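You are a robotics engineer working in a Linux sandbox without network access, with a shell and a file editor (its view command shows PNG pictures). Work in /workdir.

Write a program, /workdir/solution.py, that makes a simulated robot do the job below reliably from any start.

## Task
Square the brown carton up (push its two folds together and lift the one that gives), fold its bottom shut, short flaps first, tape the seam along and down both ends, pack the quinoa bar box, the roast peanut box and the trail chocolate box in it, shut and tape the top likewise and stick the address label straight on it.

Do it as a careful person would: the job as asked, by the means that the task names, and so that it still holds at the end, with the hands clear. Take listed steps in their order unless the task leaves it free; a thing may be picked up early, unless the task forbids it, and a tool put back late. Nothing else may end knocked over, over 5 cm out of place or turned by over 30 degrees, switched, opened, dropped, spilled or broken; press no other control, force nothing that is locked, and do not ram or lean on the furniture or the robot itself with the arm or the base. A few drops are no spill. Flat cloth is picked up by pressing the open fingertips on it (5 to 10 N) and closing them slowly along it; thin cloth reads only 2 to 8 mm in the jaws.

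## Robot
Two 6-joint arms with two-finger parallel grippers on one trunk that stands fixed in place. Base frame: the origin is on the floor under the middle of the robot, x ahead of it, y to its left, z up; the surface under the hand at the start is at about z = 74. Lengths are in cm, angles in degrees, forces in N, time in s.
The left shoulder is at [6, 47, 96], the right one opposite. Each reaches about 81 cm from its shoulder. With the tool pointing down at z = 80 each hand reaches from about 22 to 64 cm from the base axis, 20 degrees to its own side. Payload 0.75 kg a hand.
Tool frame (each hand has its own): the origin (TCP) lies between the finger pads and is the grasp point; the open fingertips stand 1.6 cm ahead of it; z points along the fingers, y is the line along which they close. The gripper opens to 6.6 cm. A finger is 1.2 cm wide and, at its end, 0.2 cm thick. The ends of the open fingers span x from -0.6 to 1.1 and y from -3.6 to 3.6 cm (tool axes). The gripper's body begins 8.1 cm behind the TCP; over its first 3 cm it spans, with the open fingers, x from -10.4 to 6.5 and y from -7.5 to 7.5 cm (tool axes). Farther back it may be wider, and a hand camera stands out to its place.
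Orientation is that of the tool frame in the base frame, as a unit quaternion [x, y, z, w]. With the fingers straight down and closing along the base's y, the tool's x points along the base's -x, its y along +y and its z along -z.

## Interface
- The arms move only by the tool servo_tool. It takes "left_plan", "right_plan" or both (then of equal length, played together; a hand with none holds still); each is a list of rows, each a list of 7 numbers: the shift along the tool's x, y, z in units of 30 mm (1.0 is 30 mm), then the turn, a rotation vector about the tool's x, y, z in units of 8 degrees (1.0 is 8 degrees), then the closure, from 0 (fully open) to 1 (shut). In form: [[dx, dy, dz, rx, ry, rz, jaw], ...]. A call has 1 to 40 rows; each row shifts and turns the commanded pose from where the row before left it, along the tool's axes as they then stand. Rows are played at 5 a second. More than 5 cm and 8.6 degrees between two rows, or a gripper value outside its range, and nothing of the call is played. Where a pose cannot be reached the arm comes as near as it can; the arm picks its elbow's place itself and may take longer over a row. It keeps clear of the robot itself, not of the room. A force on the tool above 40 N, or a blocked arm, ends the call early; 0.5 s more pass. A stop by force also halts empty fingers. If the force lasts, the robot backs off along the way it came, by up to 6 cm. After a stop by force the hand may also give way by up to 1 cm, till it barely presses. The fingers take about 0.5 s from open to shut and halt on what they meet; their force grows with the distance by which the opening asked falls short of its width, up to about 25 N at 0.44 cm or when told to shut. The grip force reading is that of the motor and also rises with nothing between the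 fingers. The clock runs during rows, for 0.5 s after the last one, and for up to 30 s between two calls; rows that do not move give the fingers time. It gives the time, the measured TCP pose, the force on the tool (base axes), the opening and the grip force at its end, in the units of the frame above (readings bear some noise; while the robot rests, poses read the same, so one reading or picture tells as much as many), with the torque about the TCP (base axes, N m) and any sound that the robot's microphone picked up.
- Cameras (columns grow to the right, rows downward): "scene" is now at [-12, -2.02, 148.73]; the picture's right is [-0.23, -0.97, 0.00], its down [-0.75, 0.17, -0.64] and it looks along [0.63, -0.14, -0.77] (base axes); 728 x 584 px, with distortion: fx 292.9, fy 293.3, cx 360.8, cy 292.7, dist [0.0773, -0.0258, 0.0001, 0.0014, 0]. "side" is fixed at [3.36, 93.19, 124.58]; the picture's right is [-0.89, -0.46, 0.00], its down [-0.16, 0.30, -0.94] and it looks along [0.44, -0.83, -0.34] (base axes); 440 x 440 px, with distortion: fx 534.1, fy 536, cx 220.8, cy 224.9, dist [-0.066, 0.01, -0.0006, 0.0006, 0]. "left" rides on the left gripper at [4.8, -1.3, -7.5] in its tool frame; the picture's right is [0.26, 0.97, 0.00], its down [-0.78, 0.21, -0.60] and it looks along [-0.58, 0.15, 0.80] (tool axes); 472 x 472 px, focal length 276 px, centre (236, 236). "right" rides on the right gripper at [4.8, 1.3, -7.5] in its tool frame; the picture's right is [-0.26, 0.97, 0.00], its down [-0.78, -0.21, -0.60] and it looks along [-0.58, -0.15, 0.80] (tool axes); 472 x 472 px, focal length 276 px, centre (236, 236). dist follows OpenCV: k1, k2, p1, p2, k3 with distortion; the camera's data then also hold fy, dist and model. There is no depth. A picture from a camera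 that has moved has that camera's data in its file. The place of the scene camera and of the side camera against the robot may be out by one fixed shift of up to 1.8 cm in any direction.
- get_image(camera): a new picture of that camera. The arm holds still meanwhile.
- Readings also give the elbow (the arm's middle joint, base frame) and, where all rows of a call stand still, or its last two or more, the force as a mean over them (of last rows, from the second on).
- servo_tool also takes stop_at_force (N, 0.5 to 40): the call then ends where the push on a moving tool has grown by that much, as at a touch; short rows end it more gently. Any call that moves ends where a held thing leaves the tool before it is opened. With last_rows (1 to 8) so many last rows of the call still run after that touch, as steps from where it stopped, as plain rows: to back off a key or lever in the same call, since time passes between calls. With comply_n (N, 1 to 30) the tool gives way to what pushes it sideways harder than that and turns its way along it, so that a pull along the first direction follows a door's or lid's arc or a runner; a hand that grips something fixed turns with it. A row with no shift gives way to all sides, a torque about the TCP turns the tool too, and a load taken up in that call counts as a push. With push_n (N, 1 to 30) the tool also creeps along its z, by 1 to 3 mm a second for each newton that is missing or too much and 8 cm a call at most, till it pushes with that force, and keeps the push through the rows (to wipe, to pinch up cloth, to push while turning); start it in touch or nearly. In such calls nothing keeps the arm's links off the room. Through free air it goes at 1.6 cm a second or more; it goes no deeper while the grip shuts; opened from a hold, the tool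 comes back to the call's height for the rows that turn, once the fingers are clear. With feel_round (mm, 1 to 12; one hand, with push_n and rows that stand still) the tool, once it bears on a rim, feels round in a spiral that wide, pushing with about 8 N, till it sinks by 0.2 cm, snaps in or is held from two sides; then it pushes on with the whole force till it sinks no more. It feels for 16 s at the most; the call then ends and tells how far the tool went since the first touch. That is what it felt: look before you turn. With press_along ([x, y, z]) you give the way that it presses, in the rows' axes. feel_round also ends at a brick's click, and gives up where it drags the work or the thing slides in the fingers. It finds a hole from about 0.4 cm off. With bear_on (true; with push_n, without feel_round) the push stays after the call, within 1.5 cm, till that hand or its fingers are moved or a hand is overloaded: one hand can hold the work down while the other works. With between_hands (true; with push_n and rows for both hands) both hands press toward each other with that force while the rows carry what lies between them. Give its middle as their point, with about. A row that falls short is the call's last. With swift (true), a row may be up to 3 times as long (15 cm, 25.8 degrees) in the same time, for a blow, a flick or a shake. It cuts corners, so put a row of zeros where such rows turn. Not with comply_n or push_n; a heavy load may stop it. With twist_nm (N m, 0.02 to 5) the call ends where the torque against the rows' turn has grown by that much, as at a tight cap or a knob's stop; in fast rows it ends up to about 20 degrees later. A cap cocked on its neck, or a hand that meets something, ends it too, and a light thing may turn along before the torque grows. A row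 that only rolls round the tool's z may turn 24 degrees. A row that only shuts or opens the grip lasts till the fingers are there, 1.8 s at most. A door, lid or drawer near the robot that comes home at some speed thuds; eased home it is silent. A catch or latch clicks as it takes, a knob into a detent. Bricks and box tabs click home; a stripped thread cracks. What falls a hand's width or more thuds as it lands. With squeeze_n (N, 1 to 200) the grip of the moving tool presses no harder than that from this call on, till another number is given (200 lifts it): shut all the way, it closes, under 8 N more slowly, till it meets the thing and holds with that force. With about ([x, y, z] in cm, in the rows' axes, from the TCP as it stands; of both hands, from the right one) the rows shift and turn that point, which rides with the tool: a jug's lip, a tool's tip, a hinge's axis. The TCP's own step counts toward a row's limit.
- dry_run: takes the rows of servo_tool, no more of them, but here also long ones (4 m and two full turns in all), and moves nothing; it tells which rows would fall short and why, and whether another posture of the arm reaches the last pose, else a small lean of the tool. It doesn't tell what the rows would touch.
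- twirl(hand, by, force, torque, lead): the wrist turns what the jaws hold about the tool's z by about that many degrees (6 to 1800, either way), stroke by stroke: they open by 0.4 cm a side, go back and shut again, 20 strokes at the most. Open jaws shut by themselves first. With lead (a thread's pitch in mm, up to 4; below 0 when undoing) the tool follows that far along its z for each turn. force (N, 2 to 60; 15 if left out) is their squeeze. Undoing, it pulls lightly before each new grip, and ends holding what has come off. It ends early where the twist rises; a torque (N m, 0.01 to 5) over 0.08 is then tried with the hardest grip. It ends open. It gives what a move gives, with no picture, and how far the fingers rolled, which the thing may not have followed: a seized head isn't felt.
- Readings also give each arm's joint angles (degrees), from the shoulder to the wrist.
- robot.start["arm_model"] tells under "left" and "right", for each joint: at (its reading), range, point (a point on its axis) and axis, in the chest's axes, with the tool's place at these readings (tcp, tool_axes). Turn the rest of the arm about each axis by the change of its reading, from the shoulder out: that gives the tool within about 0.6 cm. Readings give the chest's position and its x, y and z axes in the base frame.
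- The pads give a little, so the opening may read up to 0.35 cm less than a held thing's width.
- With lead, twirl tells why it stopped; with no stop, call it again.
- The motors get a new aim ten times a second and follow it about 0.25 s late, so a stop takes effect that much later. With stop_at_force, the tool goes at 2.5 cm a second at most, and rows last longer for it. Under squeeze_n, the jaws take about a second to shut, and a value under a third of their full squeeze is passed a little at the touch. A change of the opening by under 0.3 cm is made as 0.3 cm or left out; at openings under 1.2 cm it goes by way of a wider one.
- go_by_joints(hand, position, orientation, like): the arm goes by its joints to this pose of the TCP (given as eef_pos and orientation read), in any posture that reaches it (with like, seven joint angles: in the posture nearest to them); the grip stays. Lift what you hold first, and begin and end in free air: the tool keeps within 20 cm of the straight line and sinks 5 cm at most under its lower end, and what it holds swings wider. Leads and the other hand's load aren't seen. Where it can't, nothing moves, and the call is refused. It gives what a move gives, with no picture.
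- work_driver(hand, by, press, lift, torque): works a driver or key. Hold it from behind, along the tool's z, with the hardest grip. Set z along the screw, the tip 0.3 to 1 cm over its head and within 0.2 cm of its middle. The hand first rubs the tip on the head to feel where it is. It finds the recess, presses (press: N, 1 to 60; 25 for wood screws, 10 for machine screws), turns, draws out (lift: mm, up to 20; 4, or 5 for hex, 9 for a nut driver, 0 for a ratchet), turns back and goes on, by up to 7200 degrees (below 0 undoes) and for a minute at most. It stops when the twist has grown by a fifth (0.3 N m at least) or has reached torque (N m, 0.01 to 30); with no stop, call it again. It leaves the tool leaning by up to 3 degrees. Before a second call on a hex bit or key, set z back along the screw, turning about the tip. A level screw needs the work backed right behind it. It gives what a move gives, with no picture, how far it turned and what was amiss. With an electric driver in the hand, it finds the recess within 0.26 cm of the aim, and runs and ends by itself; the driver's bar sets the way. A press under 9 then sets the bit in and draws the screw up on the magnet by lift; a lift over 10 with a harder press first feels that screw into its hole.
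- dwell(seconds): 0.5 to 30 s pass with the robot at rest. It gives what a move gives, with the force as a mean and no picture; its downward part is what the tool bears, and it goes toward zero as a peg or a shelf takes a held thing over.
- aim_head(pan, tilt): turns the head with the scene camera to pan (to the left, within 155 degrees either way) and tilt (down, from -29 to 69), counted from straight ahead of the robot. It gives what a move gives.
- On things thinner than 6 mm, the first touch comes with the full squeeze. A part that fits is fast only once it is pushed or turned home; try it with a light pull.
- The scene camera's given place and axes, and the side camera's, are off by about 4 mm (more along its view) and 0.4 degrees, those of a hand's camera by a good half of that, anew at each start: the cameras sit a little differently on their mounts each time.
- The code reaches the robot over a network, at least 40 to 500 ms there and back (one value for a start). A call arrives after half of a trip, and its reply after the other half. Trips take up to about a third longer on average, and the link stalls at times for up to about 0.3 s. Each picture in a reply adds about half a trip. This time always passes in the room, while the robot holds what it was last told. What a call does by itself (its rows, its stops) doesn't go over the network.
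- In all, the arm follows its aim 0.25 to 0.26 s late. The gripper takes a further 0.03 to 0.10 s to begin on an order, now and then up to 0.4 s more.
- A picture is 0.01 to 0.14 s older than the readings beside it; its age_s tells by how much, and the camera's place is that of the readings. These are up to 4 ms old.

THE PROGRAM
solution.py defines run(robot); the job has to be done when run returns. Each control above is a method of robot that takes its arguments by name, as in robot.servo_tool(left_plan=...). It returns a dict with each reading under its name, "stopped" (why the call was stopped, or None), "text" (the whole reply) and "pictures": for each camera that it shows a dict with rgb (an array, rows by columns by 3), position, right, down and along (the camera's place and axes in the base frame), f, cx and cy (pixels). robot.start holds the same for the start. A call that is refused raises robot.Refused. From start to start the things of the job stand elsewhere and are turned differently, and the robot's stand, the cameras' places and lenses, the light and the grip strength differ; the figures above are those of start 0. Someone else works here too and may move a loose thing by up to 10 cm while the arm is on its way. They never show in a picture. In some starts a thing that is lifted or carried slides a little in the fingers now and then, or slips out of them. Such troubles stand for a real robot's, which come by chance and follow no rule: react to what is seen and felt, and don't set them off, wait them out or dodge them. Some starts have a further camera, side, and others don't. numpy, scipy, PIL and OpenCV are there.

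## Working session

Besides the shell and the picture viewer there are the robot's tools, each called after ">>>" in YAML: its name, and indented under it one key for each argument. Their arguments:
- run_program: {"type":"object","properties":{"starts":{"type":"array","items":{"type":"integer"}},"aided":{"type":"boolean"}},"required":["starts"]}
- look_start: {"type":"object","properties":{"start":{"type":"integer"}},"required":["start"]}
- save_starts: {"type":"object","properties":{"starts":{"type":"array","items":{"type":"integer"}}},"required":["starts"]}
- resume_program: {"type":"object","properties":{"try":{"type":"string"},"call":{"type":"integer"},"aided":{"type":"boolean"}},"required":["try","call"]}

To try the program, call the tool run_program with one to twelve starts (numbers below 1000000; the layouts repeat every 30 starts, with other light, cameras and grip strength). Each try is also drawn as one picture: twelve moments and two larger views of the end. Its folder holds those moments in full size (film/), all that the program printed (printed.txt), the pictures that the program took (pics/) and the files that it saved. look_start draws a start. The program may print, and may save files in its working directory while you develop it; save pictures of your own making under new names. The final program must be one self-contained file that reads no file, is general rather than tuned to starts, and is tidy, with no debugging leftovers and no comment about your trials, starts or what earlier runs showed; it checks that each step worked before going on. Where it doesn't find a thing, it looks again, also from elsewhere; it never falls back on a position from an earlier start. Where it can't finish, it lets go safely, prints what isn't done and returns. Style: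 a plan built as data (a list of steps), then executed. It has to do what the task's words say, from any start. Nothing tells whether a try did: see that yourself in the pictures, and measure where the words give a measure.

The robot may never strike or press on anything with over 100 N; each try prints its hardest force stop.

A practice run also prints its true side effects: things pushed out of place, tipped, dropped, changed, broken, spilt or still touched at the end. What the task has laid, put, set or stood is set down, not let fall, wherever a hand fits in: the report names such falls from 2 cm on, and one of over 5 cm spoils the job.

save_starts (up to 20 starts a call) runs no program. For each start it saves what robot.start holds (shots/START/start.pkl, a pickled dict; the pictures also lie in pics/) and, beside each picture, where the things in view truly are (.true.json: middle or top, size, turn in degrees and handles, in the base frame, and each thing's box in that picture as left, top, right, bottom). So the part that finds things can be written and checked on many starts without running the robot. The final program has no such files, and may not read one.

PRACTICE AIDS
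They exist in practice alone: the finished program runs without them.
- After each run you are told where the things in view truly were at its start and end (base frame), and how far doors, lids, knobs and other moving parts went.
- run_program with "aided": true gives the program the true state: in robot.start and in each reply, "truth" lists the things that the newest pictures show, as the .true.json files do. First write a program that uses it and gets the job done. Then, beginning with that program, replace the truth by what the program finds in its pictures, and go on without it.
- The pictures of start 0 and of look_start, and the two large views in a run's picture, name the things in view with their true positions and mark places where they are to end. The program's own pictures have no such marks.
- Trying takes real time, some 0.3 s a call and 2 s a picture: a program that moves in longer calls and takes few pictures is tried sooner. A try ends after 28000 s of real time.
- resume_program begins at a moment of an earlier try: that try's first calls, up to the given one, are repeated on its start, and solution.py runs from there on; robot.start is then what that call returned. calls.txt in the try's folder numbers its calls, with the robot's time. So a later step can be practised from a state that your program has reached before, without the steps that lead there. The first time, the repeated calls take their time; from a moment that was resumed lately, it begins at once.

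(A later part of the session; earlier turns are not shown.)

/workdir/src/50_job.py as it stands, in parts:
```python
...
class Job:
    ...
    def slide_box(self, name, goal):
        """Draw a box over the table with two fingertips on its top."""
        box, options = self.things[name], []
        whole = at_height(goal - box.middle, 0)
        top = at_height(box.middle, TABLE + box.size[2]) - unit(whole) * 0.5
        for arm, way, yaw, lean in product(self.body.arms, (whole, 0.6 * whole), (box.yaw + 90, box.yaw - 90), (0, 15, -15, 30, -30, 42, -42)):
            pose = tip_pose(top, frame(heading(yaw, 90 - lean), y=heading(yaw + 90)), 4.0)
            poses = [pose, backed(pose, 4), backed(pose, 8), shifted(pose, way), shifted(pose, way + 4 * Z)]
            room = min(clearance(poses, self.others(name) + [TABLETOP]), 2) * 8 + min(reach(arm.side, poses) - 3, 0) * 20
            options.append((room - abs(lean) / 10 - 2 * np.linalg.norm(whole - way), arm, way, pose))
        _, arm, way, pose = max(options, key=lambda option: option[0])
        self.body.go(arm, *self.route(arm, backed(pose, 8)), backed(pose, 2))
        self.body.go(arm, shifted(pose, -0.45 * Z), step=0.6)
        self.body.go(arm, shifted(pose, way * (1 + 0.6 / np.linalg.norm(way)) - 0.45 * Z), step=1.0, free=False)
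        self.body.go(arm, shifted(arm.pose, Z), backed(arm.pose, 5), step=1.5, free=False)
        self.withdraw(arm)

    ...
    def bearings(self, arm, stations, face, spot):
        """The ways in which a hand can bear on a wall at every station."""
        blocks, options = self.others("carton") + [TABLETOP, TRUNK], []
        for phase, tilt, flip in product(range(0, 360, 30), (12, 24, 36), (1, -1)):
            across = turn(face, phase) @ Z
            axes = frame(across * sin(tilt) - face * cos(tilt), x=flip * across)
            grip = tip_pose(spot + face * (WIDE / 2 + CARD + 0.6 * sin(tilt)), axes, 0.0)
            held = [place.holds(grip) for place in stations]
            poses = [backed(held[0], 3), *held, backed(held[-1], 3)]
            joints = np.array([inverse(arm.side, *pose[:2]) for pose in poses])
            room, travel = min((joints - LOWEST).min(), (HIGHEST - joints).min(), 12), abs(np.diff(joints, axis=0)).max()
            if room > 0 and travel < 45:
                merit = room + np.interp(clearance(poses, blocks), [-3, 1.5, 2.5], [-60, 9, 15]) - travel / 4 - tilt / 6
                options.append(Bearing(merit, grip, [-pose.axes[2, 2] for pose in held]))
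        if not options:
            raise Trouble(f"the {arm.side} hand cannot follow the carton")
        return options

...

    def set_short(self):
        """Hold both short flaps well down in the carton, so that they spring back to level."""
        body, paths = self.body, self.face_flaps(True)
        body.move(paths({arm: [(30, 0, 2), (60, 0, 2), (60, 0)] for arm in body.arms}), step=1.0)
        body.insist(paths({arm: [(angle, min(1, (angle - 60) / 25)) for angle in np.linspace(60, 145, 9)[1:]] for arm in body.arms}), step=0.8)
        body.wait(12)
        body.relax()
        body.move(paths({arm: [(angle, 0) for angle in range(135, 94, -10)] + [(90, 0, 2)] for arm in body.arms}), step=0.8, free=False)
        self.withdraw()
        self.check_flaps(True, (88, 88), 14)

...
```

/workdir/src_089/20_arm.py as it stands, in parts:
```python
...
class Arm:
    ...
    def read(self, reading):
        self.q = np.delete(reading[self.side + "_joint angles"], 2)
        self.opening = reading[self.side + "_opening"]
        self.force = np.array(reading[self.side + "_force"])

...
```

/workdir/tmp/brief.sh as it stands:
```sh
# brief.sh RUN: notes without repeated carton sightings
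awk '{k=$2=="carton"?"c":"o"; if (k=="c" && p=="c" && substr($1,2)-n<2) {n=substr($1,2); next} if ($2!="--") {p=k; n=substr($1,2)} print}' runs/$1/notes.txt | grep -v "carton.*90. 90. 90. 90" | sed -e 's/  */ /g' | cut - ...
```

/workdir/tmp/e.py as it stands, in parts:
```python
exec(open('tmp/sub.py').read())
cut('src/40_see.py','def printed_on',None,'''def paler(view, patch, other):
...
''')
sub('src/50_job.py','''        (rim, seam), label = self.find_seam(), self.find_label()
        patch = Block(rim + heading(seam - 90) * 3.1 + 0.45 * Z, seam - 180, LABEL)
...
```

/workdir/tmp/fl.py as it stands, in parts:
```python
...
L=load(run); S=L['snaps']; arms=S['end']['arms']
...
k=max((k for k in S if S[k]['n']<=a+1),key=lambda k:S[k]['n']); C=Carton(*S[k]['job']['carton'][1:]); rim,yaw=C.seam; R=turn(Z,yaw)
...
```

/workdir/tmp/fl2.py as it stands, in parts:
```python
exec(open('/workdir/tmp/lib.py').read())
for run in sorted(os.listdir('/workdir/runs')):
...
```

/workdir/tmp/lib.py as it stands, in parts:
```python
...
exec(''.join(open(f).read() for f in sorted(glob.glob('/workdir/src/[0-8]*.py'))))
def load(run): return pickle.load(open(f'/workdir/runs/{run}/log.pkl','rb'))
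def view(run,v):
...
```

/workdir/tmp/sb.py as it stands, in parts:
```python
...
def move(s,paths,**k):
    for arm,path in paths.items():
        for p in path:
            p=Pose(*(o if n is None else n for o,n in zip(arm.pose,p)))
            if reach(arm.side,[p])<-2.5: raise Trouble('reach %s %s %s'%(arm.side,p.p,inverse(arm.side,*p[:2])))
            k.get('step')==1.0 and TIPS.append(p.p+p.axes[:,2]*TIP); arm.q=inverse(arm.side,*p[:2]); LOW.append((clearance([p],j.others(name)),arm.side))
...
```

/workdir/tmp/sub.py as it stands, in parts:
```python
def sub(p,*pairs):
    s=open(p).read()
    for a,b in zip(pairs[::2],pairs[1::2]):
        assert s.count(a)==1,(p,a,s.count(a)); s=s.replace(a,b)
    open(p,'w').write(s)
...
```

```bash
cd /workdir && python3 - <<'EOF'
exec(open('tmp/sub.py').read())
sub('src/50_job.py','''        for arm, way, yaw, lean in product(self.body.arms, (whole, 0.6 * whole), (box.yaw + 90, box.yaw - 90), (0, 15, -15, 30, -30, 42, -42)):
''','''        ways, leans = np.outer((1, 0.6, 0.3), whole), (0, 15, -15, 30, -30, 42, -42)
        for arm, way, yaw, lean in product(self.body.arms, ways, (box.yaw + 90, box.yaw - 90), leans):
''')
EOF
for s in 31 46 15 6 19 24 34 56; do echo "== $s"; V=1 SEED=$s python3 tmp/fake.py 1 | cut -c1-130; done
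```

```text
== 31
SLIDE quinoa bar box (array([ 41.2, -10.8,  75.9]), -27.642890253698308) [38.4 -8.  75.9] Block(middle=array([ 52.9, -37.2,  74.6]
SLIDE trail chocolate box (array([55. , -3.6, 75.5]), -100.54848055002365) [47.2  4.2 75.5] Block(middle=array([ 52.9, -37.2,  74.
SLIDE roast peanut box (array([38.1, 20.6, 76. ]), -90) [44.1 20.6 76. ] Block(middle=array([39.1,  0.8, 82.9]), yaw=-9.07 {('14 t
== 46
SLIDE quinoa bar box (array([41.3, -7.9, 75.9]), 14.29002225319833) [38.6 -0.4 75.9] Block(middle=array([ 50.1, -35.9,  74.6]), ya
SLIDE trail chocolate box (array([53.6, -3.1, 75.5]), -107.51724698583315) [45.8  4.7 75.5] Block(middle=array([ 50.1, -35.9,  74.
end at call 537 26 stick_label 
== 15
SLIDE trail chocolate box (array([48.8, -3.3, 75.5]), -67.62703868363481) [43.2 -1.2 75.5] Block(middle=array([ 43.3, -39.2,  74.6
end at call 531 26 stick_label {('4 set_aside', 'right', 'feeder'): 0.3}
== 6
SLIDE quinoa bar box (array([42.5, -7.3, 75.9]), -16.902558123017915) [39.6 -4.5 75.9] Block(middle=array([ 50.8, -37.2,  74.6]), 
SLIDE trail chocolate box (array([54.1, -6.7, 75.5]), -65.95545970166165) [48.4 -1.  75.5] Block(middle=array([ 50.8, -37.2,  74.6
end at call 547 26 stick_label 
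== 19
SLIDE quinoa bar box (array([ 37.5, -11.2,  75.9]), -2.291011474428494) [33.3 -7.  75.9] Block(middle=array([ 41.5, -44.2,  74.6])
SLIDE trail chocolate box (array([47.7, -9.1, 75.5]), -82.40396483774417) [42.  -3.4 75.5] Block(middle=array([ 41.5, -44.2,  74.6
end at call 527 26 stick_label 
== 24
SLIDE quinoa bar box (array([ 37. , -11.5,  75.9]), -33.94986773063189) [34.1 -8.6 75.9] Block(middle=array([ 45.6, -41.8,  74.6])
SLIDE trail chocolate box (array([47.5, -7.1, 75.5]), -108.60728886631458) [41.8 -1.5 75.5] Block(middle=array([ 45.6, -41.8,  74.
SLIDE roast peanut box (array([32.3, 15.9, 76. ]), -90) [36.3 15.9 76. ] Block(middle=array([33.7, -4.6, 82.9]), yaw=-8.71366 
== 34
SLIDE quinoa bar box (array([ 37.2, -10.8,  75.9]), 22.980539753379496) [33.4 -0.4 75.9] Block(middle=array([ 41.4, -40.1,  74.6])
SLIDE trail chocolate box (array([47.8, -7.4, 75.5]), -101.9581061406754) [42.2 -1.7 75.5] Block(middle=array([ 41.4, -40.1,  74.6
end at call 537 26 stick_label {('6 stand_up', 'right', 'platform'): 1.0}
== 56
SLIDE quinoa bar box (array([41.5, -8.1, 75.9]), -14.850994620633436) [38.7 -5.3 75.9] Block(middle=array([ 55.1, -35.6,  74.6]), 
SLIDE trail chocolate box (array([53.6, -2.8, 75.5]), -107.14326117893944) [45.8  5.  75.5] Block(middle=array([ 55.1, -35.6,  74.
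end at call 544 26 stick_label 
```

```bash
cd /workdir && sed -i 's/product(range(0, 360, 30), (12, 24, 36), (1, -1))/product(range(0, 360, 15), (12, 18, 24, 36), (1, -1))/' src/50_job.py && for s in 4 14 31 ; do echo "== $s"; SEED=$s python3 tmp/fake.py 1 | tail -1| cut -c1-330; done; python3 tmp/mk.py diag 089_start18 14
```

```text
== 4
end at call 566 26 stick_label 
== 14
end at call 528 26 stick_label {('14 turn_over', 'right', 'platform'): 0.8}
== 31
end at call 542 26 stick_label 
resume 089_start18 call 289
```

>>> resume_program:
  try: "089_start18"
  call: 289
  aided: true

```text
start 18: the program ran to its end; ended at 1375 s after 219 calls; force stops 2, the hardest at 47 N; side effects: none; picture: runs/095_start18/film.png
truly, at the start (base frame, cm): brown carton middle [46.2, -19.2, 74.2], turned -94.0 degrees; quinoa bar box middle [34.8, -1.3, 75.9], turned -4.0 degrees; brown carton inside top [41.7, -18.8, 81.8], turned -94.0 degrees; roast peanut box middle [38.5, 5.7, 76.0], turned 1.0 degrees; trail chocolate box middle [49.2, 2.1, 75.5], turned -84.0 degrees; address label middle [57.3, 0.7, 81.5], turned -93.0 degrees; brown carton back bottom flap middle [36.3, -33.5, 75.1], turned to 0.0 degrees (shut 90.0, open 0.0); brown carton back wall middle [45.1, -34.1, 75.1], turned to 178.0 degrees (shut 90.0, open 0.0); brown carton right bottom flap middle [36.4, -37.0, 74.4], turned to -0.0 degrees (shut 90.0, open 0.0); brown carton front bottom flap middle [37.3, -18.5, 74.2], turned to 0.0 degrees (shut 90.0, open 0.0); brown carton left bottom flap middle [37.9, -15.1, 74.8], turned to 0.0 degrees (shut 90.0, open 0.0); brown carton left wall middle [46.4, -15.7, 74.8], turned to 2.0 degrees (shut 90.0, open 0.0);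 brown carton back top flap middle [54.0, -34.7, 75.1], turned to 0.0 degrees (shut 90.0, open 0.0); brown carton front top flap middle [55.0, -19.8, 74.2], turned to 0.0 degrees (shut 90.0, open 0.0); brown carton left top flap middle [54.9, -16.3, 74.8], turned to 0.0 degrees (shut 90.0, open 0.0); label feeder middle [59.9, 0.5, 77.7], turned -93.0 degrees
truly, at the end (base frame, cm): brown carton middle [44.9, 0.1, 79.2], turned -45.0 degrees; quinoa bar box middle [37.2, -7.6, 76.6], turned -45.0 degrees; brown carton inside top [39.5, -5.4, 74.8], turned -45.0 degrees; roast peanut box middle [41.1, -3.5, 76.7], turned -42.0 degrees; trail chocolate box middle [38.5, -7.0, 80.1], turned -134.0 degrees; address label middle [57.3, 0.7, 81.5], turned -93.0 degrees; red tape gun middle [48.5, -58.9, 76.9], turned 21.0 degrees
truly, parts that move: brown carton back bottom flap turns from 90 (shut) to 0 (open) degrees: 0 at the start, 0 to 90.2 on the way, 90 at the end; brown carton back wall turns from 90 (shut) to 0 (open) degrees: 178 at the start, 89.3 to 178 on the way, 89.4 at the end; brown carton right bottom flap turns from 90 (shut) to 0 (open) degrees: -0 at the start, -0 to 90 on the way, 89.7 at the end; brown carton front bottom flap turns from 90 (shut) to 0 (open) degrees: 0 at the start, 0 to 90.3 on the way, 90 at the end; brown carton left bottom flap turns from 90 (shut) to 0 (open) degrees: 0 at the start, 0 to 90 on the way, 89.7 at the end; brown carton left wall turns from 90 (shut) to 0 (open) degrees: 2 at the start, 2 to 90.7 on the way, 90.6 at the end; brown carton back top flap turns from 90 (shut) to 0 (open) degrees: 0 at the start, -69.8 to 28.6 on the way, 4.3 at the end; brown carton front top flap turns from 90 (shut) to 0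 (open) degrees: 0 at the start, -54.6 to 16.5 on the way, 3.5 at the end
#449 24 fold_long TROUBLE the move was stopped: stopped in row 2 (right hand): the force on the tool passed its limit at 47 N (the readings are from after the stop); the comman
#463 24 fold_long TROUBLE a flap is stuck
#481 24 fold_long TROUBLE the move was stopped: stopped in row 2 (right hand): the force on the tool passed its limit at 46 N (the readings are from after the stop); the comman
#502 24 fold_long TROUBLE the move was stopped: stopped in row 2 (left hand): the arm was blocked (hand on something outside); the commanded pose is now the measured one
GAVE UP fold the top's long flaps the move was stopped: stopped in row 2 (left hand): the arm was blocked (hand on something outside); the commanded pose is now the measured one
end at call 508 24 fold_long
```

```bash
cd /workdir; sh tmp/brief.sh 095_start18 170 | grep -v "roller\|gauge"
```

```text
#289 -- 14 turn the carton over
#300 carton [39.3 -9.2 85.4] yaw -99 wall 90 q 0.56 [] T [40.6, -2.3, 85.4] -100.0 90
#311 carton [34.5 -1.4 79.4] yaw -8 wall 89 q 0.45 [ 4. 5. 3. -4.] T [35.8, 5.6, 79.2] -9.0 90
#311 -- 15 spread the top flaps
#316 hold L lag[-0.1 -0.2 -0.2] F[-3. 7. 10.] R lag[-0.1 0.3 -0. ] F[-1. -6. 6.] T [35.9, 5.9, 79.2] -9.0 90 bt=-69 ft=-53 lw=90 bb=90 fb=90 lb=90 rw=90
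#322 carton [34.6 -1.4 79.4] yaw -7 wall 89 q 0.57 [-30. -36. 2. -3.] T [35.8, 5.8, 79.2] -8.0 90 ft=-30
#322 -- 16 pack the quinoa bar box
#335 -- 17 pack the roast peanut box
#336 carton [34.4 -1.9 79.4] yaw -6 wall 89 q 0.54 [-29. -36. 3. -3.] T [35.4, 5.3, 79.2] -6.0 90 ft=-30
#349 -- 18 pack the trail chocolate box
#350 carton [34.6 -2.6 79.4] yaw -6 wall 89 q 0.53 [-30. -36. 2. -2.] T [35.6, 4.6, 79.2] -6.0 90 ft=-30
#363 -- 19 raise the top flaps
#364 carton [34.6 -2.5 79.4] yaw -5 wall 89 q 0.52 [-30. -37. 2. 0.] T [35.6, 4.6, 79.2] -6.0 90 ft=-30
#369 hold L lag[-0.2 -0.4 0.2] F[-3. 7. -3.] R lag[-0.2 0.4 0.2] F[-4. -7. -2.] T [35.6, 4.6, 79.3] -6.0 90 bt=9 ft=6 lw=90 bb=90 rw=90 lb=90 fb=90
#375 carton [34.3 -2.5 79.4] yaw -5 wall 90 q 0.44 [-6. 6. 2. -2.] T [35.4, 4.6, 79.2] -6.0 90 ft=-9
#375 -- 20 fold the top's right short flap
#383 carton [ 38.4 -12.6 79.4] yaw -87 wall 90 q 0.55 [ -6. -10. 1. 8.] T [46.2, -13.1, 79.2] -89.0 90
#395 hold L lag[-0.2 -0.2 0.2] F[ 1. -1. 2.] R lag[ 0.3 -0.2 0.4] F[-2. 1. 5.] T [46.2, -13.2, 79.2] -89.0 90 rt=88 rw=90 lw=90 bt=-9 ft=-9 rb=90 lb=90 bb=90
#400 carton [ 38.4 -12.7 79.4] yaw -88 wall 89 q 0.57 [-12. -10. 54. 8.] T [46.2, -13.2, 79.2] -89.0 90
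#400 -- 21 fold the top's left short flap
#412 hold L lag[0.1 0.2 0. ] F[-4. 3. 4.] R lag[ 0.3 -0.3 0.1] F[ 0. 0. -0.] T [45.9, -12.5, 79.2] -89.0 90 lt=89 rw=90 rt=52 lw=90 ft=-9 bt=-9 rb=90 lb=90 fb=90 bb=90
#416 carton [ 38. -12.1 79.4] yaw -88 wall 90 q 0.60 [-10. -10. 56. 53.] T [45.9, -12.5, 79.2] -89.0 90
#416 -- 22 press the top's short flaps down
#427 hold L lag[0.1 0.3 0. ] F[-3. 1. 3.] R lag[-0.2 -0. -0.4] F[-3. 3. 4.] T [45.9, -12.5, 79.2] -89.0 90 lt=135 rt=130 lw=90 rw=90 lb=90 rb=90 ft=-9 bt=-9 bb=90 fb=90
#431 carton [ 37.9 -12.1 79.4] yaw -88 wall 90 q 0.60 [-10. -9. 82. 89.] T [45.9, -12.5, 79.2] -89.0 90
#431 -- 23 turn the carton for taping the top
#439 carton [ 36.2 -14.3 79.4] yaw -44 wall 90 q 0.58 [-6. 93. 83. 36.] T [41.8, -9.4, 79.2] -45.0 90 bt=-8
#439 -- 24 fold the top's long flaps
#449 TROUBLE the move was stopped: stopped in row 2 (right hand): the force on the tool passed its limit at 47 N (the readings are from after the stop); the commanded pos
#456 carton [ 38.9 -10.8 79.4] yaw -51 wall 92 q 0.57 [ 6. 6. 82. 84.] T [45.5, -6.7, 79.2] -52.0 90
#463 TROUBLE a flap is stuck [('carry_out', 'action(job, *arguments)'), ('fold_long', 'self.fold_upright(paths, first, second, 3.0)'), ('fold_upright', 'self.break_crease
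#471 carton [36.3 -9. 79.4] yaw -33 wall 90 q 0.54 [ 5. 6. 83. 86.] T [41.1, -3.1, 79.2] -34.0 90
#481 TROUBLE the move was stopped: stopped in row 2 (right hand): the force on the tool passed its limit at 46 N (the readings are from after the stop); the commanded pos
#488 carton [38.9 -5.1 79.4] yaw -41 wall 92 q 0.57 [ 5. 5. 81. 84.] T [44.7, -0.1, 79.2] -43.0 90
#502 TROUBLE the move was stopped: stopped in row 2 (left hand): the arm was blocked (hand on something outside); the commanded pose is now the measured one [('fold_long'
```

```bash
cd /workdir && cat tmp/fl2.py; cat tmp/fl.py; python3 tmp/fl2.py 08; cat > tmp/sf.py <<'EOF'
exec(open('/workdir/tmp/lib.py').read())
for run in sorted(os.listdir('/workdir/runs')):
    if run<'058': continue
    try: L=load(run); V=L['views']
    except Exception: continue
    o=[]
    for v in V:
        if any(s in v.get('step','') for s in ('set_short','swing','fold_long')):
            t={k[0]+k.split()[1][0]:round(x['now']) for k,x in v['truth'].items() if 'now' in x and 'flap' in k and k[0] in 'lr' and ('top' in k)==(int(v['step'].split()[0])>14)}
            if t: o.append('%s %s %s'%(v['step'].split()[0],v['name'][:-4],t))
    if o: print(run,' | '.join(o)[:400].replace("'",""))
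EOF
python3 tmp/sf.py
```

```text
exec(open('/workdir/tmp/lib.py').read())
for run in sorted(os.listdir('/workdir/runs')):
    if run<sys.argv[1]: continue
    try: L=load(run)
    except Exception: continue
    S=L['snaps']; arms=S['end']['arms']
    try: notes=open(f'/workdir/runs/{run}/notes.txt').read().split('\n')
    except Exception: continue
    for i,l in enumerate(notes):
        if "long flaps" in l and 'fold' in l:
            k=l.split()[2]; a=S[k]['n']; b=S.get(str(int(k)+1),S['end'])['n']
            C=Carton(*S[k]['job']['carton'][1:]); rim,yaw=C.seam; R=turn(Z,yaw)
            pre=[x for x in notes[max(0,i-4):i] if 'carton [' in x]
            pre=[re.sub(r' +',' ',x.split(' q ')[1][4:]) for x in pre]
            F=[];lag=[]
            for e in L['log']:
                if a<e['n']<=min(b,a+22):
                    q=np.delete(e['r']['left_joint angles'],2); p,ax=forward('left',q+arms[0]['zero']); g=e['goal']['left']
                    lag.append(((g[0]-p)@R)[1]); F.append(np.linalg.norm(e['r']['right_force']))
            print(run,k,'Fmax %.0f lag %.1f'%(max(F[:11]),max(lag[:11])),[re.sub(r'T \[.*?\] \S+ \S+','',p)[:90] for p in pre])
exec(open('/workdir/tmp/lib.py').read())
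run,a,b=sys.argv[1],int(sys.argv[2]),int(sys.argv[3])
L=load(run); S=L['snaps']; arms=S['end']['arms']
c=[v for v in L['views'] if int(v['name'][:3])<=a+2][-1]
k=max((k for k in S if S[k]['n']<=a+1),key=lambda k:S[k]['n']); C=Carton(*S[k]['job']['carton'][1:]); rim,yaw=C.seam; R=turn(Z,yaw)
print('rim',rim,yaw)
for e in L['log']:
    if a<=e['n']<=b:
        o='%d %s'%(e['n'],e['k'][:5])
        for side,A in zip(('left','right'),arms):
            q=np.delete(e['r'][side+'_joint angles'],2); p,ax=forward(side,q+A['zero']); g=e['goal'][side]
            tip=p+ax[:,2]*TIP; gt=g[0]+g[1][:,2]*TIP
            o+=' | %s goal%s lag%s push%s F%s'%(side[0],(gt-rim)@R,(gt-tip)@R,(g[3]@R).round(),(np.array(e['r'][side+'_force'])@R).round())
        print(re.sub(r' +',' ',o),e['r'].get('heard') or '',(e['r'].get('stopped') or '')[:30])
081_start6 12 Fmax 14 lag 0.9 [' [-8. -8. 80. 90.]  lw=89 lb=87', ' [-7. -8. 80. 89.]  lw=89 lb=87', ' [-8. -8. 24. 92.]  bb=-8']
083_start13 12 Fmax 12 lag 0.8 [' [-12. -10. 97. 92.] ', ' [ -8. -10. 21. 92.] ']
087_start13 24 Fmax 9 lag 0.6 [' [-6. -9. 87. 96.] ', ' [-6. -9. 84. 24.] ']
088_start14 12 Fmax 11 lag 0.9 [' [-12. -10. 95. 89.] ', ' [ -6. -10. 24. 89.] ']
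088_start14 24 Fmax 17 lag 1.1 [' [-24. 36. 87. 93.] ', ' [-2. -8. 82. 28.] ']
088_start15 12 Fmax 11 lag 0.7 [' [-8. -8. 8. 89.] ', ' [-6. -9. 20. 92.] ']
088_start15 24 Fmax 28 lag 2.1 [' [-26. -9. 85. 92.] ', ' [ 0. -8. 84. 29.] ']
089_start16 12 Fmax 11 lag 0.8 [' [-10. -8. 6. 90.] ', ' [-8. -9. 21. 90.] ']
089_start16 24 Fmax 27 lag 2.4 [' [-2. -9. 82. 91.] ', ' [-1. -8. 82. 28.] ']
089_start17 12 Fmax 9 lag 0.8 [' [-10. -10. 95. 94.] ', ' [ -8. -10. 24. 92.] ']
089_start17 24 Fmax 9 lag 0.2 [' [ -2. -10. 86. 94.] ', ' [-2. 93. 83. 30.] ']
089_start18 12 Fmax 11 lag 0.8 [' [-8. -6. 92. 86.] ', ' [-5. -7. 26. 86.] ']
089_start18 24 Fmax 32 lag 2.8 [' [ 2. -8. 84. 89.] ', ' [ 2. 93. 82. 36.] ']
089_start19 12 Fmax 10 lag 0.8 [' [-12. -10. 95. 86.] ', ' [ -8. -10. 22. 90.] ']
089_start19 24 Fmax 9 lag 0.3 [' [ -4. -10. 80. 92.] ', ' [-5. 93. 84. 29.] ']
089_start20 12 Fmax 10 lag 0.7 [' [-11. -10. 80. 92.] ', ' [ -6. -10. 23. 92.] ']
089_start20 24 Fmax 10 lag 0.5 [' [-20. -10. 94. 91.] ', ' [ -1. -10. 90. 34.] ']
089_start21 12 Fmax 11 lag 0.7 [' [ -8. -10. 91. 92.] ', ' [ -6. -10. 25. 89.] ']
089_start21 24 Fmax 34 lag 4.5 [' [-18. -9. 84. 94.] ', ' [-2. -7. 83. 34.] ']
095_start18 24 Fmax 35 lag 3.4 [' [-10. -9. 82. 89.] ', ' [-6. 93. 83. 36.]  bt=-8']Traceback (most recent call last):
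  File "/workdir/tmp/sf.py", line 9, in <module>
    t={k[0]+k.split()[1][0]:round(x['now']) for k,x in v['truth'].items() if 'now' in x and 'flap' in k and k[0] in 'lr' and ('top' in k)==(int(v['step'].split()[0])>14)}
                                                                                                                                            ~~~^^^^^^^^^^^^^^^^^^^^^^
ValueError: invalid literal for int() with base 10: 'swing_taping_136'
```

```bash
cd /workdir && sed -i "s/if any(s in v.get/if v.get('step','x')[:1].isdigit() and any(s in v.get/" tmp/sf.py && python3 tmp/sf.py; python3 tmp/fl.py 095_start18 417 429 | cut -c1-200; python3 tmp/fl.py 095_start18 440 449 | cut -c1-200; R=runs/095_start18; ls $R | grep "^4[2-5]"
```

```text
069_start0 8 186s {rb: 89} | 9 210shold {rb: 89, lb: 89} | 9 214s {rb: 88} | 9 215strouble {rb: 88} | 9 221s {rb: 88} | 9 236shold {rb: 90, lb: 90} | 9 240s {rb: 89} | 9 241strouble {rb: 89} | 9 247s {rb: 89} | 9 262shold {rb: 90, lb: 90} | 9 266s {rb: 89}
070_start0 9 218shold {lb: 90, rb: 90}
071_start0 9 218shold {lb: 90, rb: 90} | 19 498shold {rt: 90, lt: 90}
073_start3 9 220shold {lb: 90, rb: 90} | 9 254shold {rb: 90, lb: 90}
076_start1 9 237shold {lb: 144, rb: 144} | 11 274shold {lb: 90, rb: 90} | 21 721shold {lt: 144, rt: 144} | 23 758shold {rt: 90, lt: 90}
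081_start6 10 205s {lb: 55} | 10 206s {lb: 55} | 10 217shold {rb: 147, lb: 143} | 10 221s {lb: 87} | 11 222s {lb: 87} | 12 254shold {rb: 90, lb: 90}
087_start13 22 623shold {rt: 131, lt: 148} | 24 658shold {lt: 90, rt: 90}
095_start18 22 427shold {lt: 135, rt: 130} | 24 450strouble {rt: 83, lt: 86} | 24 464strouble {rt: 80, lt: 83} | 24 482strouble {rt: 82, lt: 84} | 24 503strouble {rt: 79, lt: 83}
rim [ 38.  -12.1  84.4] 92.25
417 servo | l goal[14.5 0. 6. ] lag[ 0.1 -0.2 0.1] push[0. 0. 0.] F[-0. 0. 2.] | r goal[-14.5 -0. 6. ] lag[-0.3 -0.1 0.4] push[0. 0. 0.] F[1. 0. 2.]  
418 servo | l goal[6.8 0. 3.1] lag[-0.1 0.1 -0.3] push[0. 0. 0.] F[4. 3. 1.] | r goal[-6.8 -0. 3.1] lag[-0.1 0.2 -0.4] push[0. 0. 0.] F[-1. 3. 1.]  
419 servo | l goal[6.5 0. 2.3] lag[ 0. 0.1 -0.3] push[-1. 0. -2.] F[3. 3. 3.] | r goal[-6.5 -0. 2.3] lag[-0.1 0.2 -0.3] push[ 1. -0. -2.] F[-0. 3. 2.]  
420 servo | l goal[6.5 0. 1.4] lag[ 0. -0. 0.2] push[-1. -0. -4.] F[2. 2. 4.] | r goal[-6.5 -0. 1.4] lag[-0.1 -0.1 0.1] push[ 1. 0. -4.] F[-0. 1. 3.]  
421 servo | l goal[6.6 0. 0.6] lag[ 0.1 -0. 0. ] push[ 0. -0. -5.] F[1. 2. 4.] | r goal[-6.6 -0. 0.6] lag[-0.1 -0.2 0.1] push[-0. 0. -5.] F[2. 3. 4.]  
422 servo | l goal[ 6.8 0. -0.1] lag[-0. -0. 0.] push[ 1. -0. -5.] F[3. 3. 4.] | r goal[-6.8 -0. -0.1] lag[0.4 0.2 0.3] push[-1. 0. -5.] F[-0. 1. 3.]  
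423 servo | l goal[ 7. -0. -0.8] lag[ 0.1 0.1 -0.1] push[ 2. -0. -5.] F[3. 3. 5.] | r goal[-7. 0. -0.8] lag[ 0.3 -0.2 0.4] push[-2. 0. -5.] F[1. 1. 3.]  
424 servo | l goal[ 7.4 0. -1.4] lag[ 0. -0.1 -0.1] push[ 3. 0. -5.] F[2. 3. 4.] | r goal[-7.4 -0. -1.4] lag[ 0.2 -0. 0.2] push[-3. -0. -5.] F[2. 1. 3.]  
425 servo | l goal[ 7.8 0. -1.9] lag[ 0.1 0.1 -0.3] push[ 4. 0. -4.] F[1. 3. 4.] | r goal[-7.8 -0. -1.9] lag[ 0.1 0.1 -0.1] push[-4. -0. -4.] F[1. 0. 2.]  
426 servo | l goal[ 8.2 0. -2.4] lag[ 0.3 -0.1 0. ] push[ 5. -0. -4.] F[1. 3. 3.] | r goal[-8.2 -0. -2.4] lag[-0. 0.2 -0.4] push[-5. 0. -4.] F[3. 3. 3.]  
428 dwell | l goal[ 8.2 0. -2.4] lag[ 0.2 -0.1 0.1] push[ 5. -0. -4.] F[1. 3. 2.] | r goal[-8.2 -0. -2.4] lag[ 0.1 0.2 -0.4] push[-5. 0. -4.] F[2. 3. 5.]  
429 servo | l goal[6.5 0. 2.8] lag[-0. -0.1 0.3] push[0. 0. 0.] F[-5. -4. -3.] | r goal[-6.5 -0. 2.8] lag[-0. -0. -0.1] push[0. 0. 0.] F[ 1. -0. -3.]  
rim [ 36.2 -14.3  84.4] 136.0
440 servo | l goal[ -0. -11.1 6. ] lag[ 0. -0.1 0.2] push[0. 0. 0.] F[-1. -1. 2.] | r goal[ 0. 12.2 2.9] lag[-0.1 -0.2 0.3] push[0. 0. 0.] F[-0. 0. 2.]  
441 servo | l goal[-0. -8.1 3. ] lag[0.2 0.8 0.3] push[0. 0. 0.] F[-7. -1. -1.] | r goal[0. 9.2 2.9] lag[ 0.1 0.1 -0.1] push[0. 0. 0.] F[-1. 3. 1.]  
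442 servo | l goal[-0. -8.1 3. ] lag[0.1 0.3 0.4] push[0. 5. 0.] F[-2. -5. -2.] | r goal[0. 8.5 3.1] lag[ 0.1 0.3 -0.6] push[-0. -5. -2.] F[-0. 2. -2.]  
443 servo | l goal[-0. -8.1 3. ] lag[0.1 0.3 0.4] push[0. 5. 0.] F[-2. -5. -2.] | r goal[0. 7.8 3.1] lag[-0.1 -0.3 -0. ] push[-0. -5. -3.] F[1. 9. 0.]  
444 servo | l goal[-0. -8.1 3. ] lag[0.3 0.8 0.2] push[0. 4. 0.] F[ 0. -5. -1.] | r goal[0. 7.1 2.9] lag[-0.1 -0.1 0.1] push[-0. -4. -4.] F[ 0. 8. -0.]  
445 servo | l goal[-0. -8.1 3. ] lag[ 0.7 1.5 -0.6] push[0. 4. 0.] F[-0. -7. 1.] | r goal[0. 6.6 2.5] lag[ 0.1 -0. 0.2] push[-0. -4. -5.] F[-0. 17. 9.]  
446 servo | l goal[-0. -8.1 3. ] lag[ 0.9 2.1 -0.5] push[0. 3. 0.] F[ -0. -10. 2.] | r goal[0. 6.2 2. ] lag[-0.1 0.2 -0.5] push[-0. -3. -5.] F[ 1. 24. 18.]  
447 servo | l goal[-0. -8.1 3. ] lag[ 1. 2.6 -0.5] push[0. 2. 0.] F[ 3. -11. 1.] | r goal[-0. 5.7 1.1] lag[-0.6 -0.1 0.2] push[-0. -3. -6.] F[ 2. 19. 16.]  
448 servo | l goal[-0. -8.1 3. ] lag[ 1.1 2.7 -0.6] push[0. 2. 0.] F[ -7. -11. 2.] | r goal[0. 5.4 0.2] lag[-0.6 0. -0.6] push[-0. -2. -6.] F[ 3. 24. 25.]  
449 servo | l goal[-0. -8.1 3. ] lag[ 1.1 3.5 -0.5] push[0. 1. 0.] F[ 1. -1. 1.] | r goal[ 0. 5.2 -0.7] lag[-0.6 -0. -1.3] push[-0. -1. -6.] F[-1. 3. 4.]  stopped in row 2 (right hand):
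427shold.png
431s.png
439s.png
450strouble.png
456s.png
```

```bash
cd /workdir && ls && wc -l src/*.py && sed -n 470,680p src/50_job.py
```

```text
exp
pics
runs
shots
solution.py
src
src_058
src_067
src_068
src_069
src_073
src_078
src_082
src_083
src_088
src_089
start0
tmp
   132 src/10_geo.py
   160 src/20_arm.py
   100 src/30_cal.py
   133 src/35_room.py
    59 src/37_poses.py
   262 src/40_see.py
   850 src/50_job.py
   124 src/60_tape.py
    65 src/80_plan.py
    70 src/dev_post.py
    21 src/dev_pre.py
  1976 total
        play(at(stations[-1]), at(stations[-1], off=3), step=0.8, free=False)
        self.check_turned(stations[-1])

    def check_turned(self, goal):
        self.things["carton"] = goal.block()
        self.withdraw()
        if self.find_carton().axes[2] @ goal.axes[2] < 0.7:
            raise Trouble("the carton has not turned")

    def stand_up(self):
        """Take the lying tube by its upper bottom flap and turn it so that its bottom is up."""
        body, arm, carton = self.body, self.right, self.find_carton()
        if not carton.lying:
            return
        stations = [Carton(place.middle - 4 * Y * sin(18 * k), turn(Z, np.interp(k, [3, 9], [0, -96])) @ place.axes, place.wall)
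                    for k, place in enumerate(carton.way_to(self.spot("packing"), turn(Z, -90)))]
        grip = Pose(heading(carton.wall) * WIDE / 2 + vec(0, CARD / 2, DEEP / 2 + FLAP - 2.2), frame(-Z, x=X) @ turn(Y, -18), 0.0)
        first, *poses = [place.holds(grip) for place in stations[:1] + stations[3:]]
        first = first._replace(axes=turn(carton.axes[:, 0], -18) @ first.axes)      # pitched, so that the hand clears the trunk
        body.go(arm, *self.route(arm, backed(first, 5, OPEN)))
        body.go(arm, first._replace(gap=OPEN), step=1.0)
        body.go(arm, Pose(gap=0.0), squeeze_n=20)
        self.hoped = stations[-1:]
        body.go(arm, *poses, step=1.0, swing=3, free=False)
        body.go(arm, Pose(gap=OPEN), free=False)
        body.go(arm, backed(poses[-1], 5, OPEN))
        self.check_turned(stations[-1])

    def turn_over(self):
        """Roll the carton onto an end wall and from there onto its taped bottom."""
        carton = self.find_carton()
        near = -np.sign(carton.axes[1, 1])
        upright = turn(Z, -8) @ np.diag([-near, -near, 1.0])
        if carton.axes[2, 2] > 0.7:
            self.carry(carton.way_to(self.spot("rolling"), turn(heading(82), 90) @ upright), near * 6 * X + 0.8 * Z)
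        if self.carton.axes[2, 2] > -0.7:
            self.carry(self.carton.way_to(self.spot("packing"), turn(heading(82), 180) @ upright), -3.8 * Z)

    def spot(self, work):
        ahead, y = (np.interp(self.corner[0], [27, 32.5], pair) for pair in SPOTS[work])
        return vec(self.corner[0] + ahead, min(y, self.corner[1] - 25.8), 0)

    # ------------------------------------------------------------ flaps

    def upper_flaps(self, short):
        """The numbers of two upper flaps, left and right."""
        carton = self.carton
        leftward = np.array([-Y, Y, X, -X]) @ carton.axes.T @ heading(carton.seam[1] - (0 if short else 90))
        return carton.upper.argmax() + np.array([leftward.argmax(), leftward.argmin()])

    def check_flaps(self, short, angles, slack):
        """See that the flaps on the left and on the right have not stopped short of given angles."""
        numbers = self.upper_flaps(short)
        travel, self.flaps[numbers] = angles - self.flaps[numbers], angles
        seen = self.find_carton().flaps[numbers]
        short_by = (angles - seen) * np.sign(travel)
        sprung = (slack < np.minimum(short_by, abs(travel))) & (short_by < abs(travel) + 12)
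        if sprung.any() and self.attempt < 2:
            self.flaps[numbers] = np.where(sprung, seen, angles)
            raise Trouble("a flap has sprung back")

    def swing(self, spot, seam, slack):
        """Take the carton by a long flap and set it on a spot with its seam in a given direction."""
        body, arm, (rim, yaw) = self.body, self.right, self.find_seam()
        spot, (left, right) = at_height(self.spot(spot), rim[2]), self.flaps[self.upper_flaps(False)]
        side, angle, gap = ("right", right, OPEN) if right < 25 else ("left", left, 3.0)

        def miss(rim, yaw):
            return max(np.linalg.norm(rim - spot), abs(yaw - seam) / 2.4)

        def way(flip, skew):
            return [flap_pinch(side, rim + (spot - rim) * t, yaw + (seam - yaw) * t, angle, flip, 0, skew) for t in np.linspace(0, 1, 7)]

        def room(style):
            return min(reach("right", [backed(pose, back) for pose in way(*style) for back in (0, 5)]), 6) - abs(style[1]) / 10

        if miss(rim, yaw) < slack - self.attempt / 2 or self.carton.flaps[self.upper_flaps(False)].min() > 70:
            return
        poses = way(*max(product((1, -1), range(-30, 31, 10)), key=room))
        body.go(arm, *self.route(arm, backed(poses[0], 5, gap)))
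        body.go(arm, poses[0]._replace(gap=gap), step=1.2)
        body.go(arm, Pose(gap=0.0), squeeze_n=14)
        self.hoped = [self.carton._replace(middle=spot, axes=turn(Z, seam - yaw) @ self.carton.axes)]
        body.go(arm, *[shifted(pose, 0.8 * Z) for pose in poses], poses[-1], step=1.2, swing=4, free=False)
        body.go(arm, Pose(gap=gap), free=False)
        body.go(arm, backed(poses[-1], 5, gap))
        self.withdraw(arm)
        if miss(*self.find_seam()) > slack:
            raise Trouble("the carton did not come along")

    def bend(self, left, right):
        """Pinch each long flap, hold it at a first angle till it sets and let go at a second."""
        body, (rim, yaw) = self.body, self.find_seam()
        angles = {arm: (now, *then) for arm, now, then in zip(body.arms, self.flaps[self.upper_flaps(False)], (left, right))}

        def pinch(arm, stage, style, gap=0.0, back=0.0):
            return backed(flap_pinch(arm.side, rim, yaw, np.interp(stage, [0, 1, 2], angles[arm]), *style), back, gap)

        def room(arm, style):
            return reach(arm.side, [pinch(arm, stage, style, back=4.5 * (stage in (0, 2))) for stage in np.linspace(0, 2, 25)])

        def play(stages, gap=0.0, back=0.0, **options):
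            body.move({arm: [pinch(arm, stage, styles[arm], gap, back) for stage in stages] for arm in body.arms}, **options)

        staggers = [{arm: max(((1, along), (-1, along)), key=lambda style: room(arm, style)) for arm, along in zip(body.arms, stagger)}
                    for stagger in ((7, -1), (-1, 7))]
        styles = max(staggers, key=lambda option: min(room(arm, option[arm]) for arm in body.arms))
        body.move({arm: self.route(arm, pinch(arm, 0, styles[arm], OPEN, 4.5)) for arm in body.arms})
        play([0], OPEN, step=1.2)
        play([0], squeeze_n=200)
        play(np.linspace(0, 1, 9), step=0.8, swing=3, free=False)
        body.wait(10)
        play(np.linspace(1, 2, 4), step=0.8, swing=3, free=False)
        play([2], OPEN, free=False)
        play([2], OPEN, 4.5, step=1.5)
        self.withdraw()
        self.check_flaps(False, (left[1], right[1]), 20)

    def face_flaps(self, short, astride=None):
        """Bring the hands beside two opposite flaps; gives a function that turns {arm: stages of flap_press} into paths."""
        rim, yaw = self.find_seam()
        presses = {arm: flap_press(arm.side, rim, yaw, short, arm is astride) for arm in self.body.arms}
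        self.body.move({arm: self.route(arm, press(0, 0, 3)) for arm, press in presses.items()})
        return lambda stages: {arm: [presses[arm](*stage) for stage in way] for arm, way in stages.items()}

    def break_crease(self, paths, folding, backing, stance):
        """Fold one flap level against the other hand; stance gives that hand's stage for a share of the thrust."""
        for angle in range(10, 91, 10):
            folding.strain[0] *= np.interp(angle, [50, 70], [1, 0])      # the soft waist would shoot ahead as the flap gives
            self.body.insist(paths({folding: [(angle,)], backing: [stance(max(cos(angle), 0))]}), step=0.8, swing=4)
            if folding.lag @ unit(folding.goal.push) > 2.2:
                raise Trouble("a flap is stuck")

    def fold_upright(self, paths, folding, backing, radius):
        """Fold one flap while the other hand backs the carton at a distance above the opposite crease."""
        self.body.move(paths({folding: [(0, 0, 2), (0, 0, 2), (0, 0)], backing: [(0, 0, 2), (0, 0, 2, radius), (0, 0, 0, radius)]}), step=0.8)
        self.break_crease(paths, folding, backing, lambda share: (0, share, 0, radius))

    def splay(self, attempt=None):
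        """Lean the long flaps outward, so that they do not pinch the short ones; if given an attempt, only then."""
        if attempt in (None, self.attempt):
            self.swing("packing", 174, 3.5)
            self.bend((-24, -10), (-24, -10))

    def fold_short(self, side, radius):
        """Break the crease of one short flap; the other hand backs the carton so far above its rim."""
        body = self.body
        folding, backing = body.arms if side == "left" else body.arms[::-1]
        paths = self.face_flaps(True)
        self.fold_upright(paths, folding, backing, radius)
        body.wait(10)
        body.relax()
        body.move(paths({folding: [(80, 0.4), (50, 0), (50, 0, 2)],
                         backing: [(0, 0.2, 0, radius), (0, 0, 0, radius), (0, 0, 2, radius)]}), step=0.8, free=False)
        self.withdraw()
        self.check_flaps(True, (54 * (side == "left"), 54), 22)

    def set_short(self):
        """Hold both short flaps well down in the carton, so that they spring back to level."""
        body, paths = self.body, self.face_flaps(True)
        body.move(paths({arm: [(30, 0, 2), (60, 0, 2), (60, 0)] for arm in body.arms}), step=1.0)
        body.insist(paths({arm: [(angle, min(1, (angle - 60) / 25)) for angle in np.linspace(60, 145, 9)[1:]] for arm in body.arms}), step=0.8)
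        body.wait(12)
        body.relax()
        body.move(paths({arm: [(angle, 0) for angle in range(135, 94, -10)] + [(90, 0, 2)] for arm in body.arms}), step=0.8, free=False)
        self.withdraw()
        self.check_flaps(True, (88, 88), 14)

    def fold_long(self):
        """Fold one long flap, which presses the short ones level, then the other; hold both till they set."""
        body = self.body
        first, second = body.arms if self.attempt % 2 else body.arms[::-1]
        paths = self.face_flaps(False, first)
        self.fold_upright(paths, first, second, 3.0)
        body.relax()
        body.move(paths({first: [(90, 1.8)], second: [(0, 0, 1.5, 3.0), (0, 0, 1.5), (0, 0)]}), step=0.8, free=False)
        self.break_crease(paths, second, first, lambda share: (90, 1.8, 0, None, share))
        body.relax()
        body.move(paths({arm: [(90, 1.4)] for arm in body.arms}), free=False)
        body.wait(12)
        body.move(paths({arm: [(90, 0), (75, 0), (60, 0), (50, 0, 0.5), (50, 0, 2.5)] for arm in body.arms}), step=0.8, free=False)
        self.withdraw()
        self.check_flaps(False, (53, 53), 17)

    # ------------------------------------------------------------ taping

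    @staticmethod
    def gun_grip(gun):
        return Pose(gun.middle + gun.axes @ GUN_GRIP, frame(heading(gun.yaw, 52), y=-gun.axes[:, 1]), OPEN)

    @staticmethod
    def gun_skew(gun):
        """By how much the gun points to the left of the right arm; the wrist needs some to take it from behind."""
        return wrap(gun.yaw - yaw_of(gun.middle - SHOULDER))

    def lay_gun_ready(self):
        """If the hand cannot take the gun as it lies, bring it round by its handle."""
        for _ in range(4):
            (gun, side), home = self.find_gun(), self.home
            if side < 0 or abs(wrap(gun.yaw - home.yaw)) > 45 or np.linalg.norm(gun.middle - home.middle) > 15:
                self.fetch_gun(gun, side)
            elif self.gun_skew(gun) < min(13, self.gun_skew(home) - 4) or reach("right", [self.gun_grip(gun)]) < 1:
                way = [Block(gun.middle + (home.middle - gun.middle) * t, gun.yaw + wrap(home.yaw - gun.yaw) * t, GUN) for t in np.linspace(0, 1.05, 4)]
                self.lead_gun([handle_grip(place.middle + place.axes @ vec(-6, -1.8, 0.3), place.yaw, 85) for place in way])
            else:
                return
        raise Trouble("the tape gun does not lie ready to hand")

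    def fetch_gun(self, gun, side):
        """Lift a fallen gun by the end of its handle till it hangs, stand it on its nose and lay it down at home, hub up."""
        home, grip = self.home, vec(-8.5, -1.8, 0)
```

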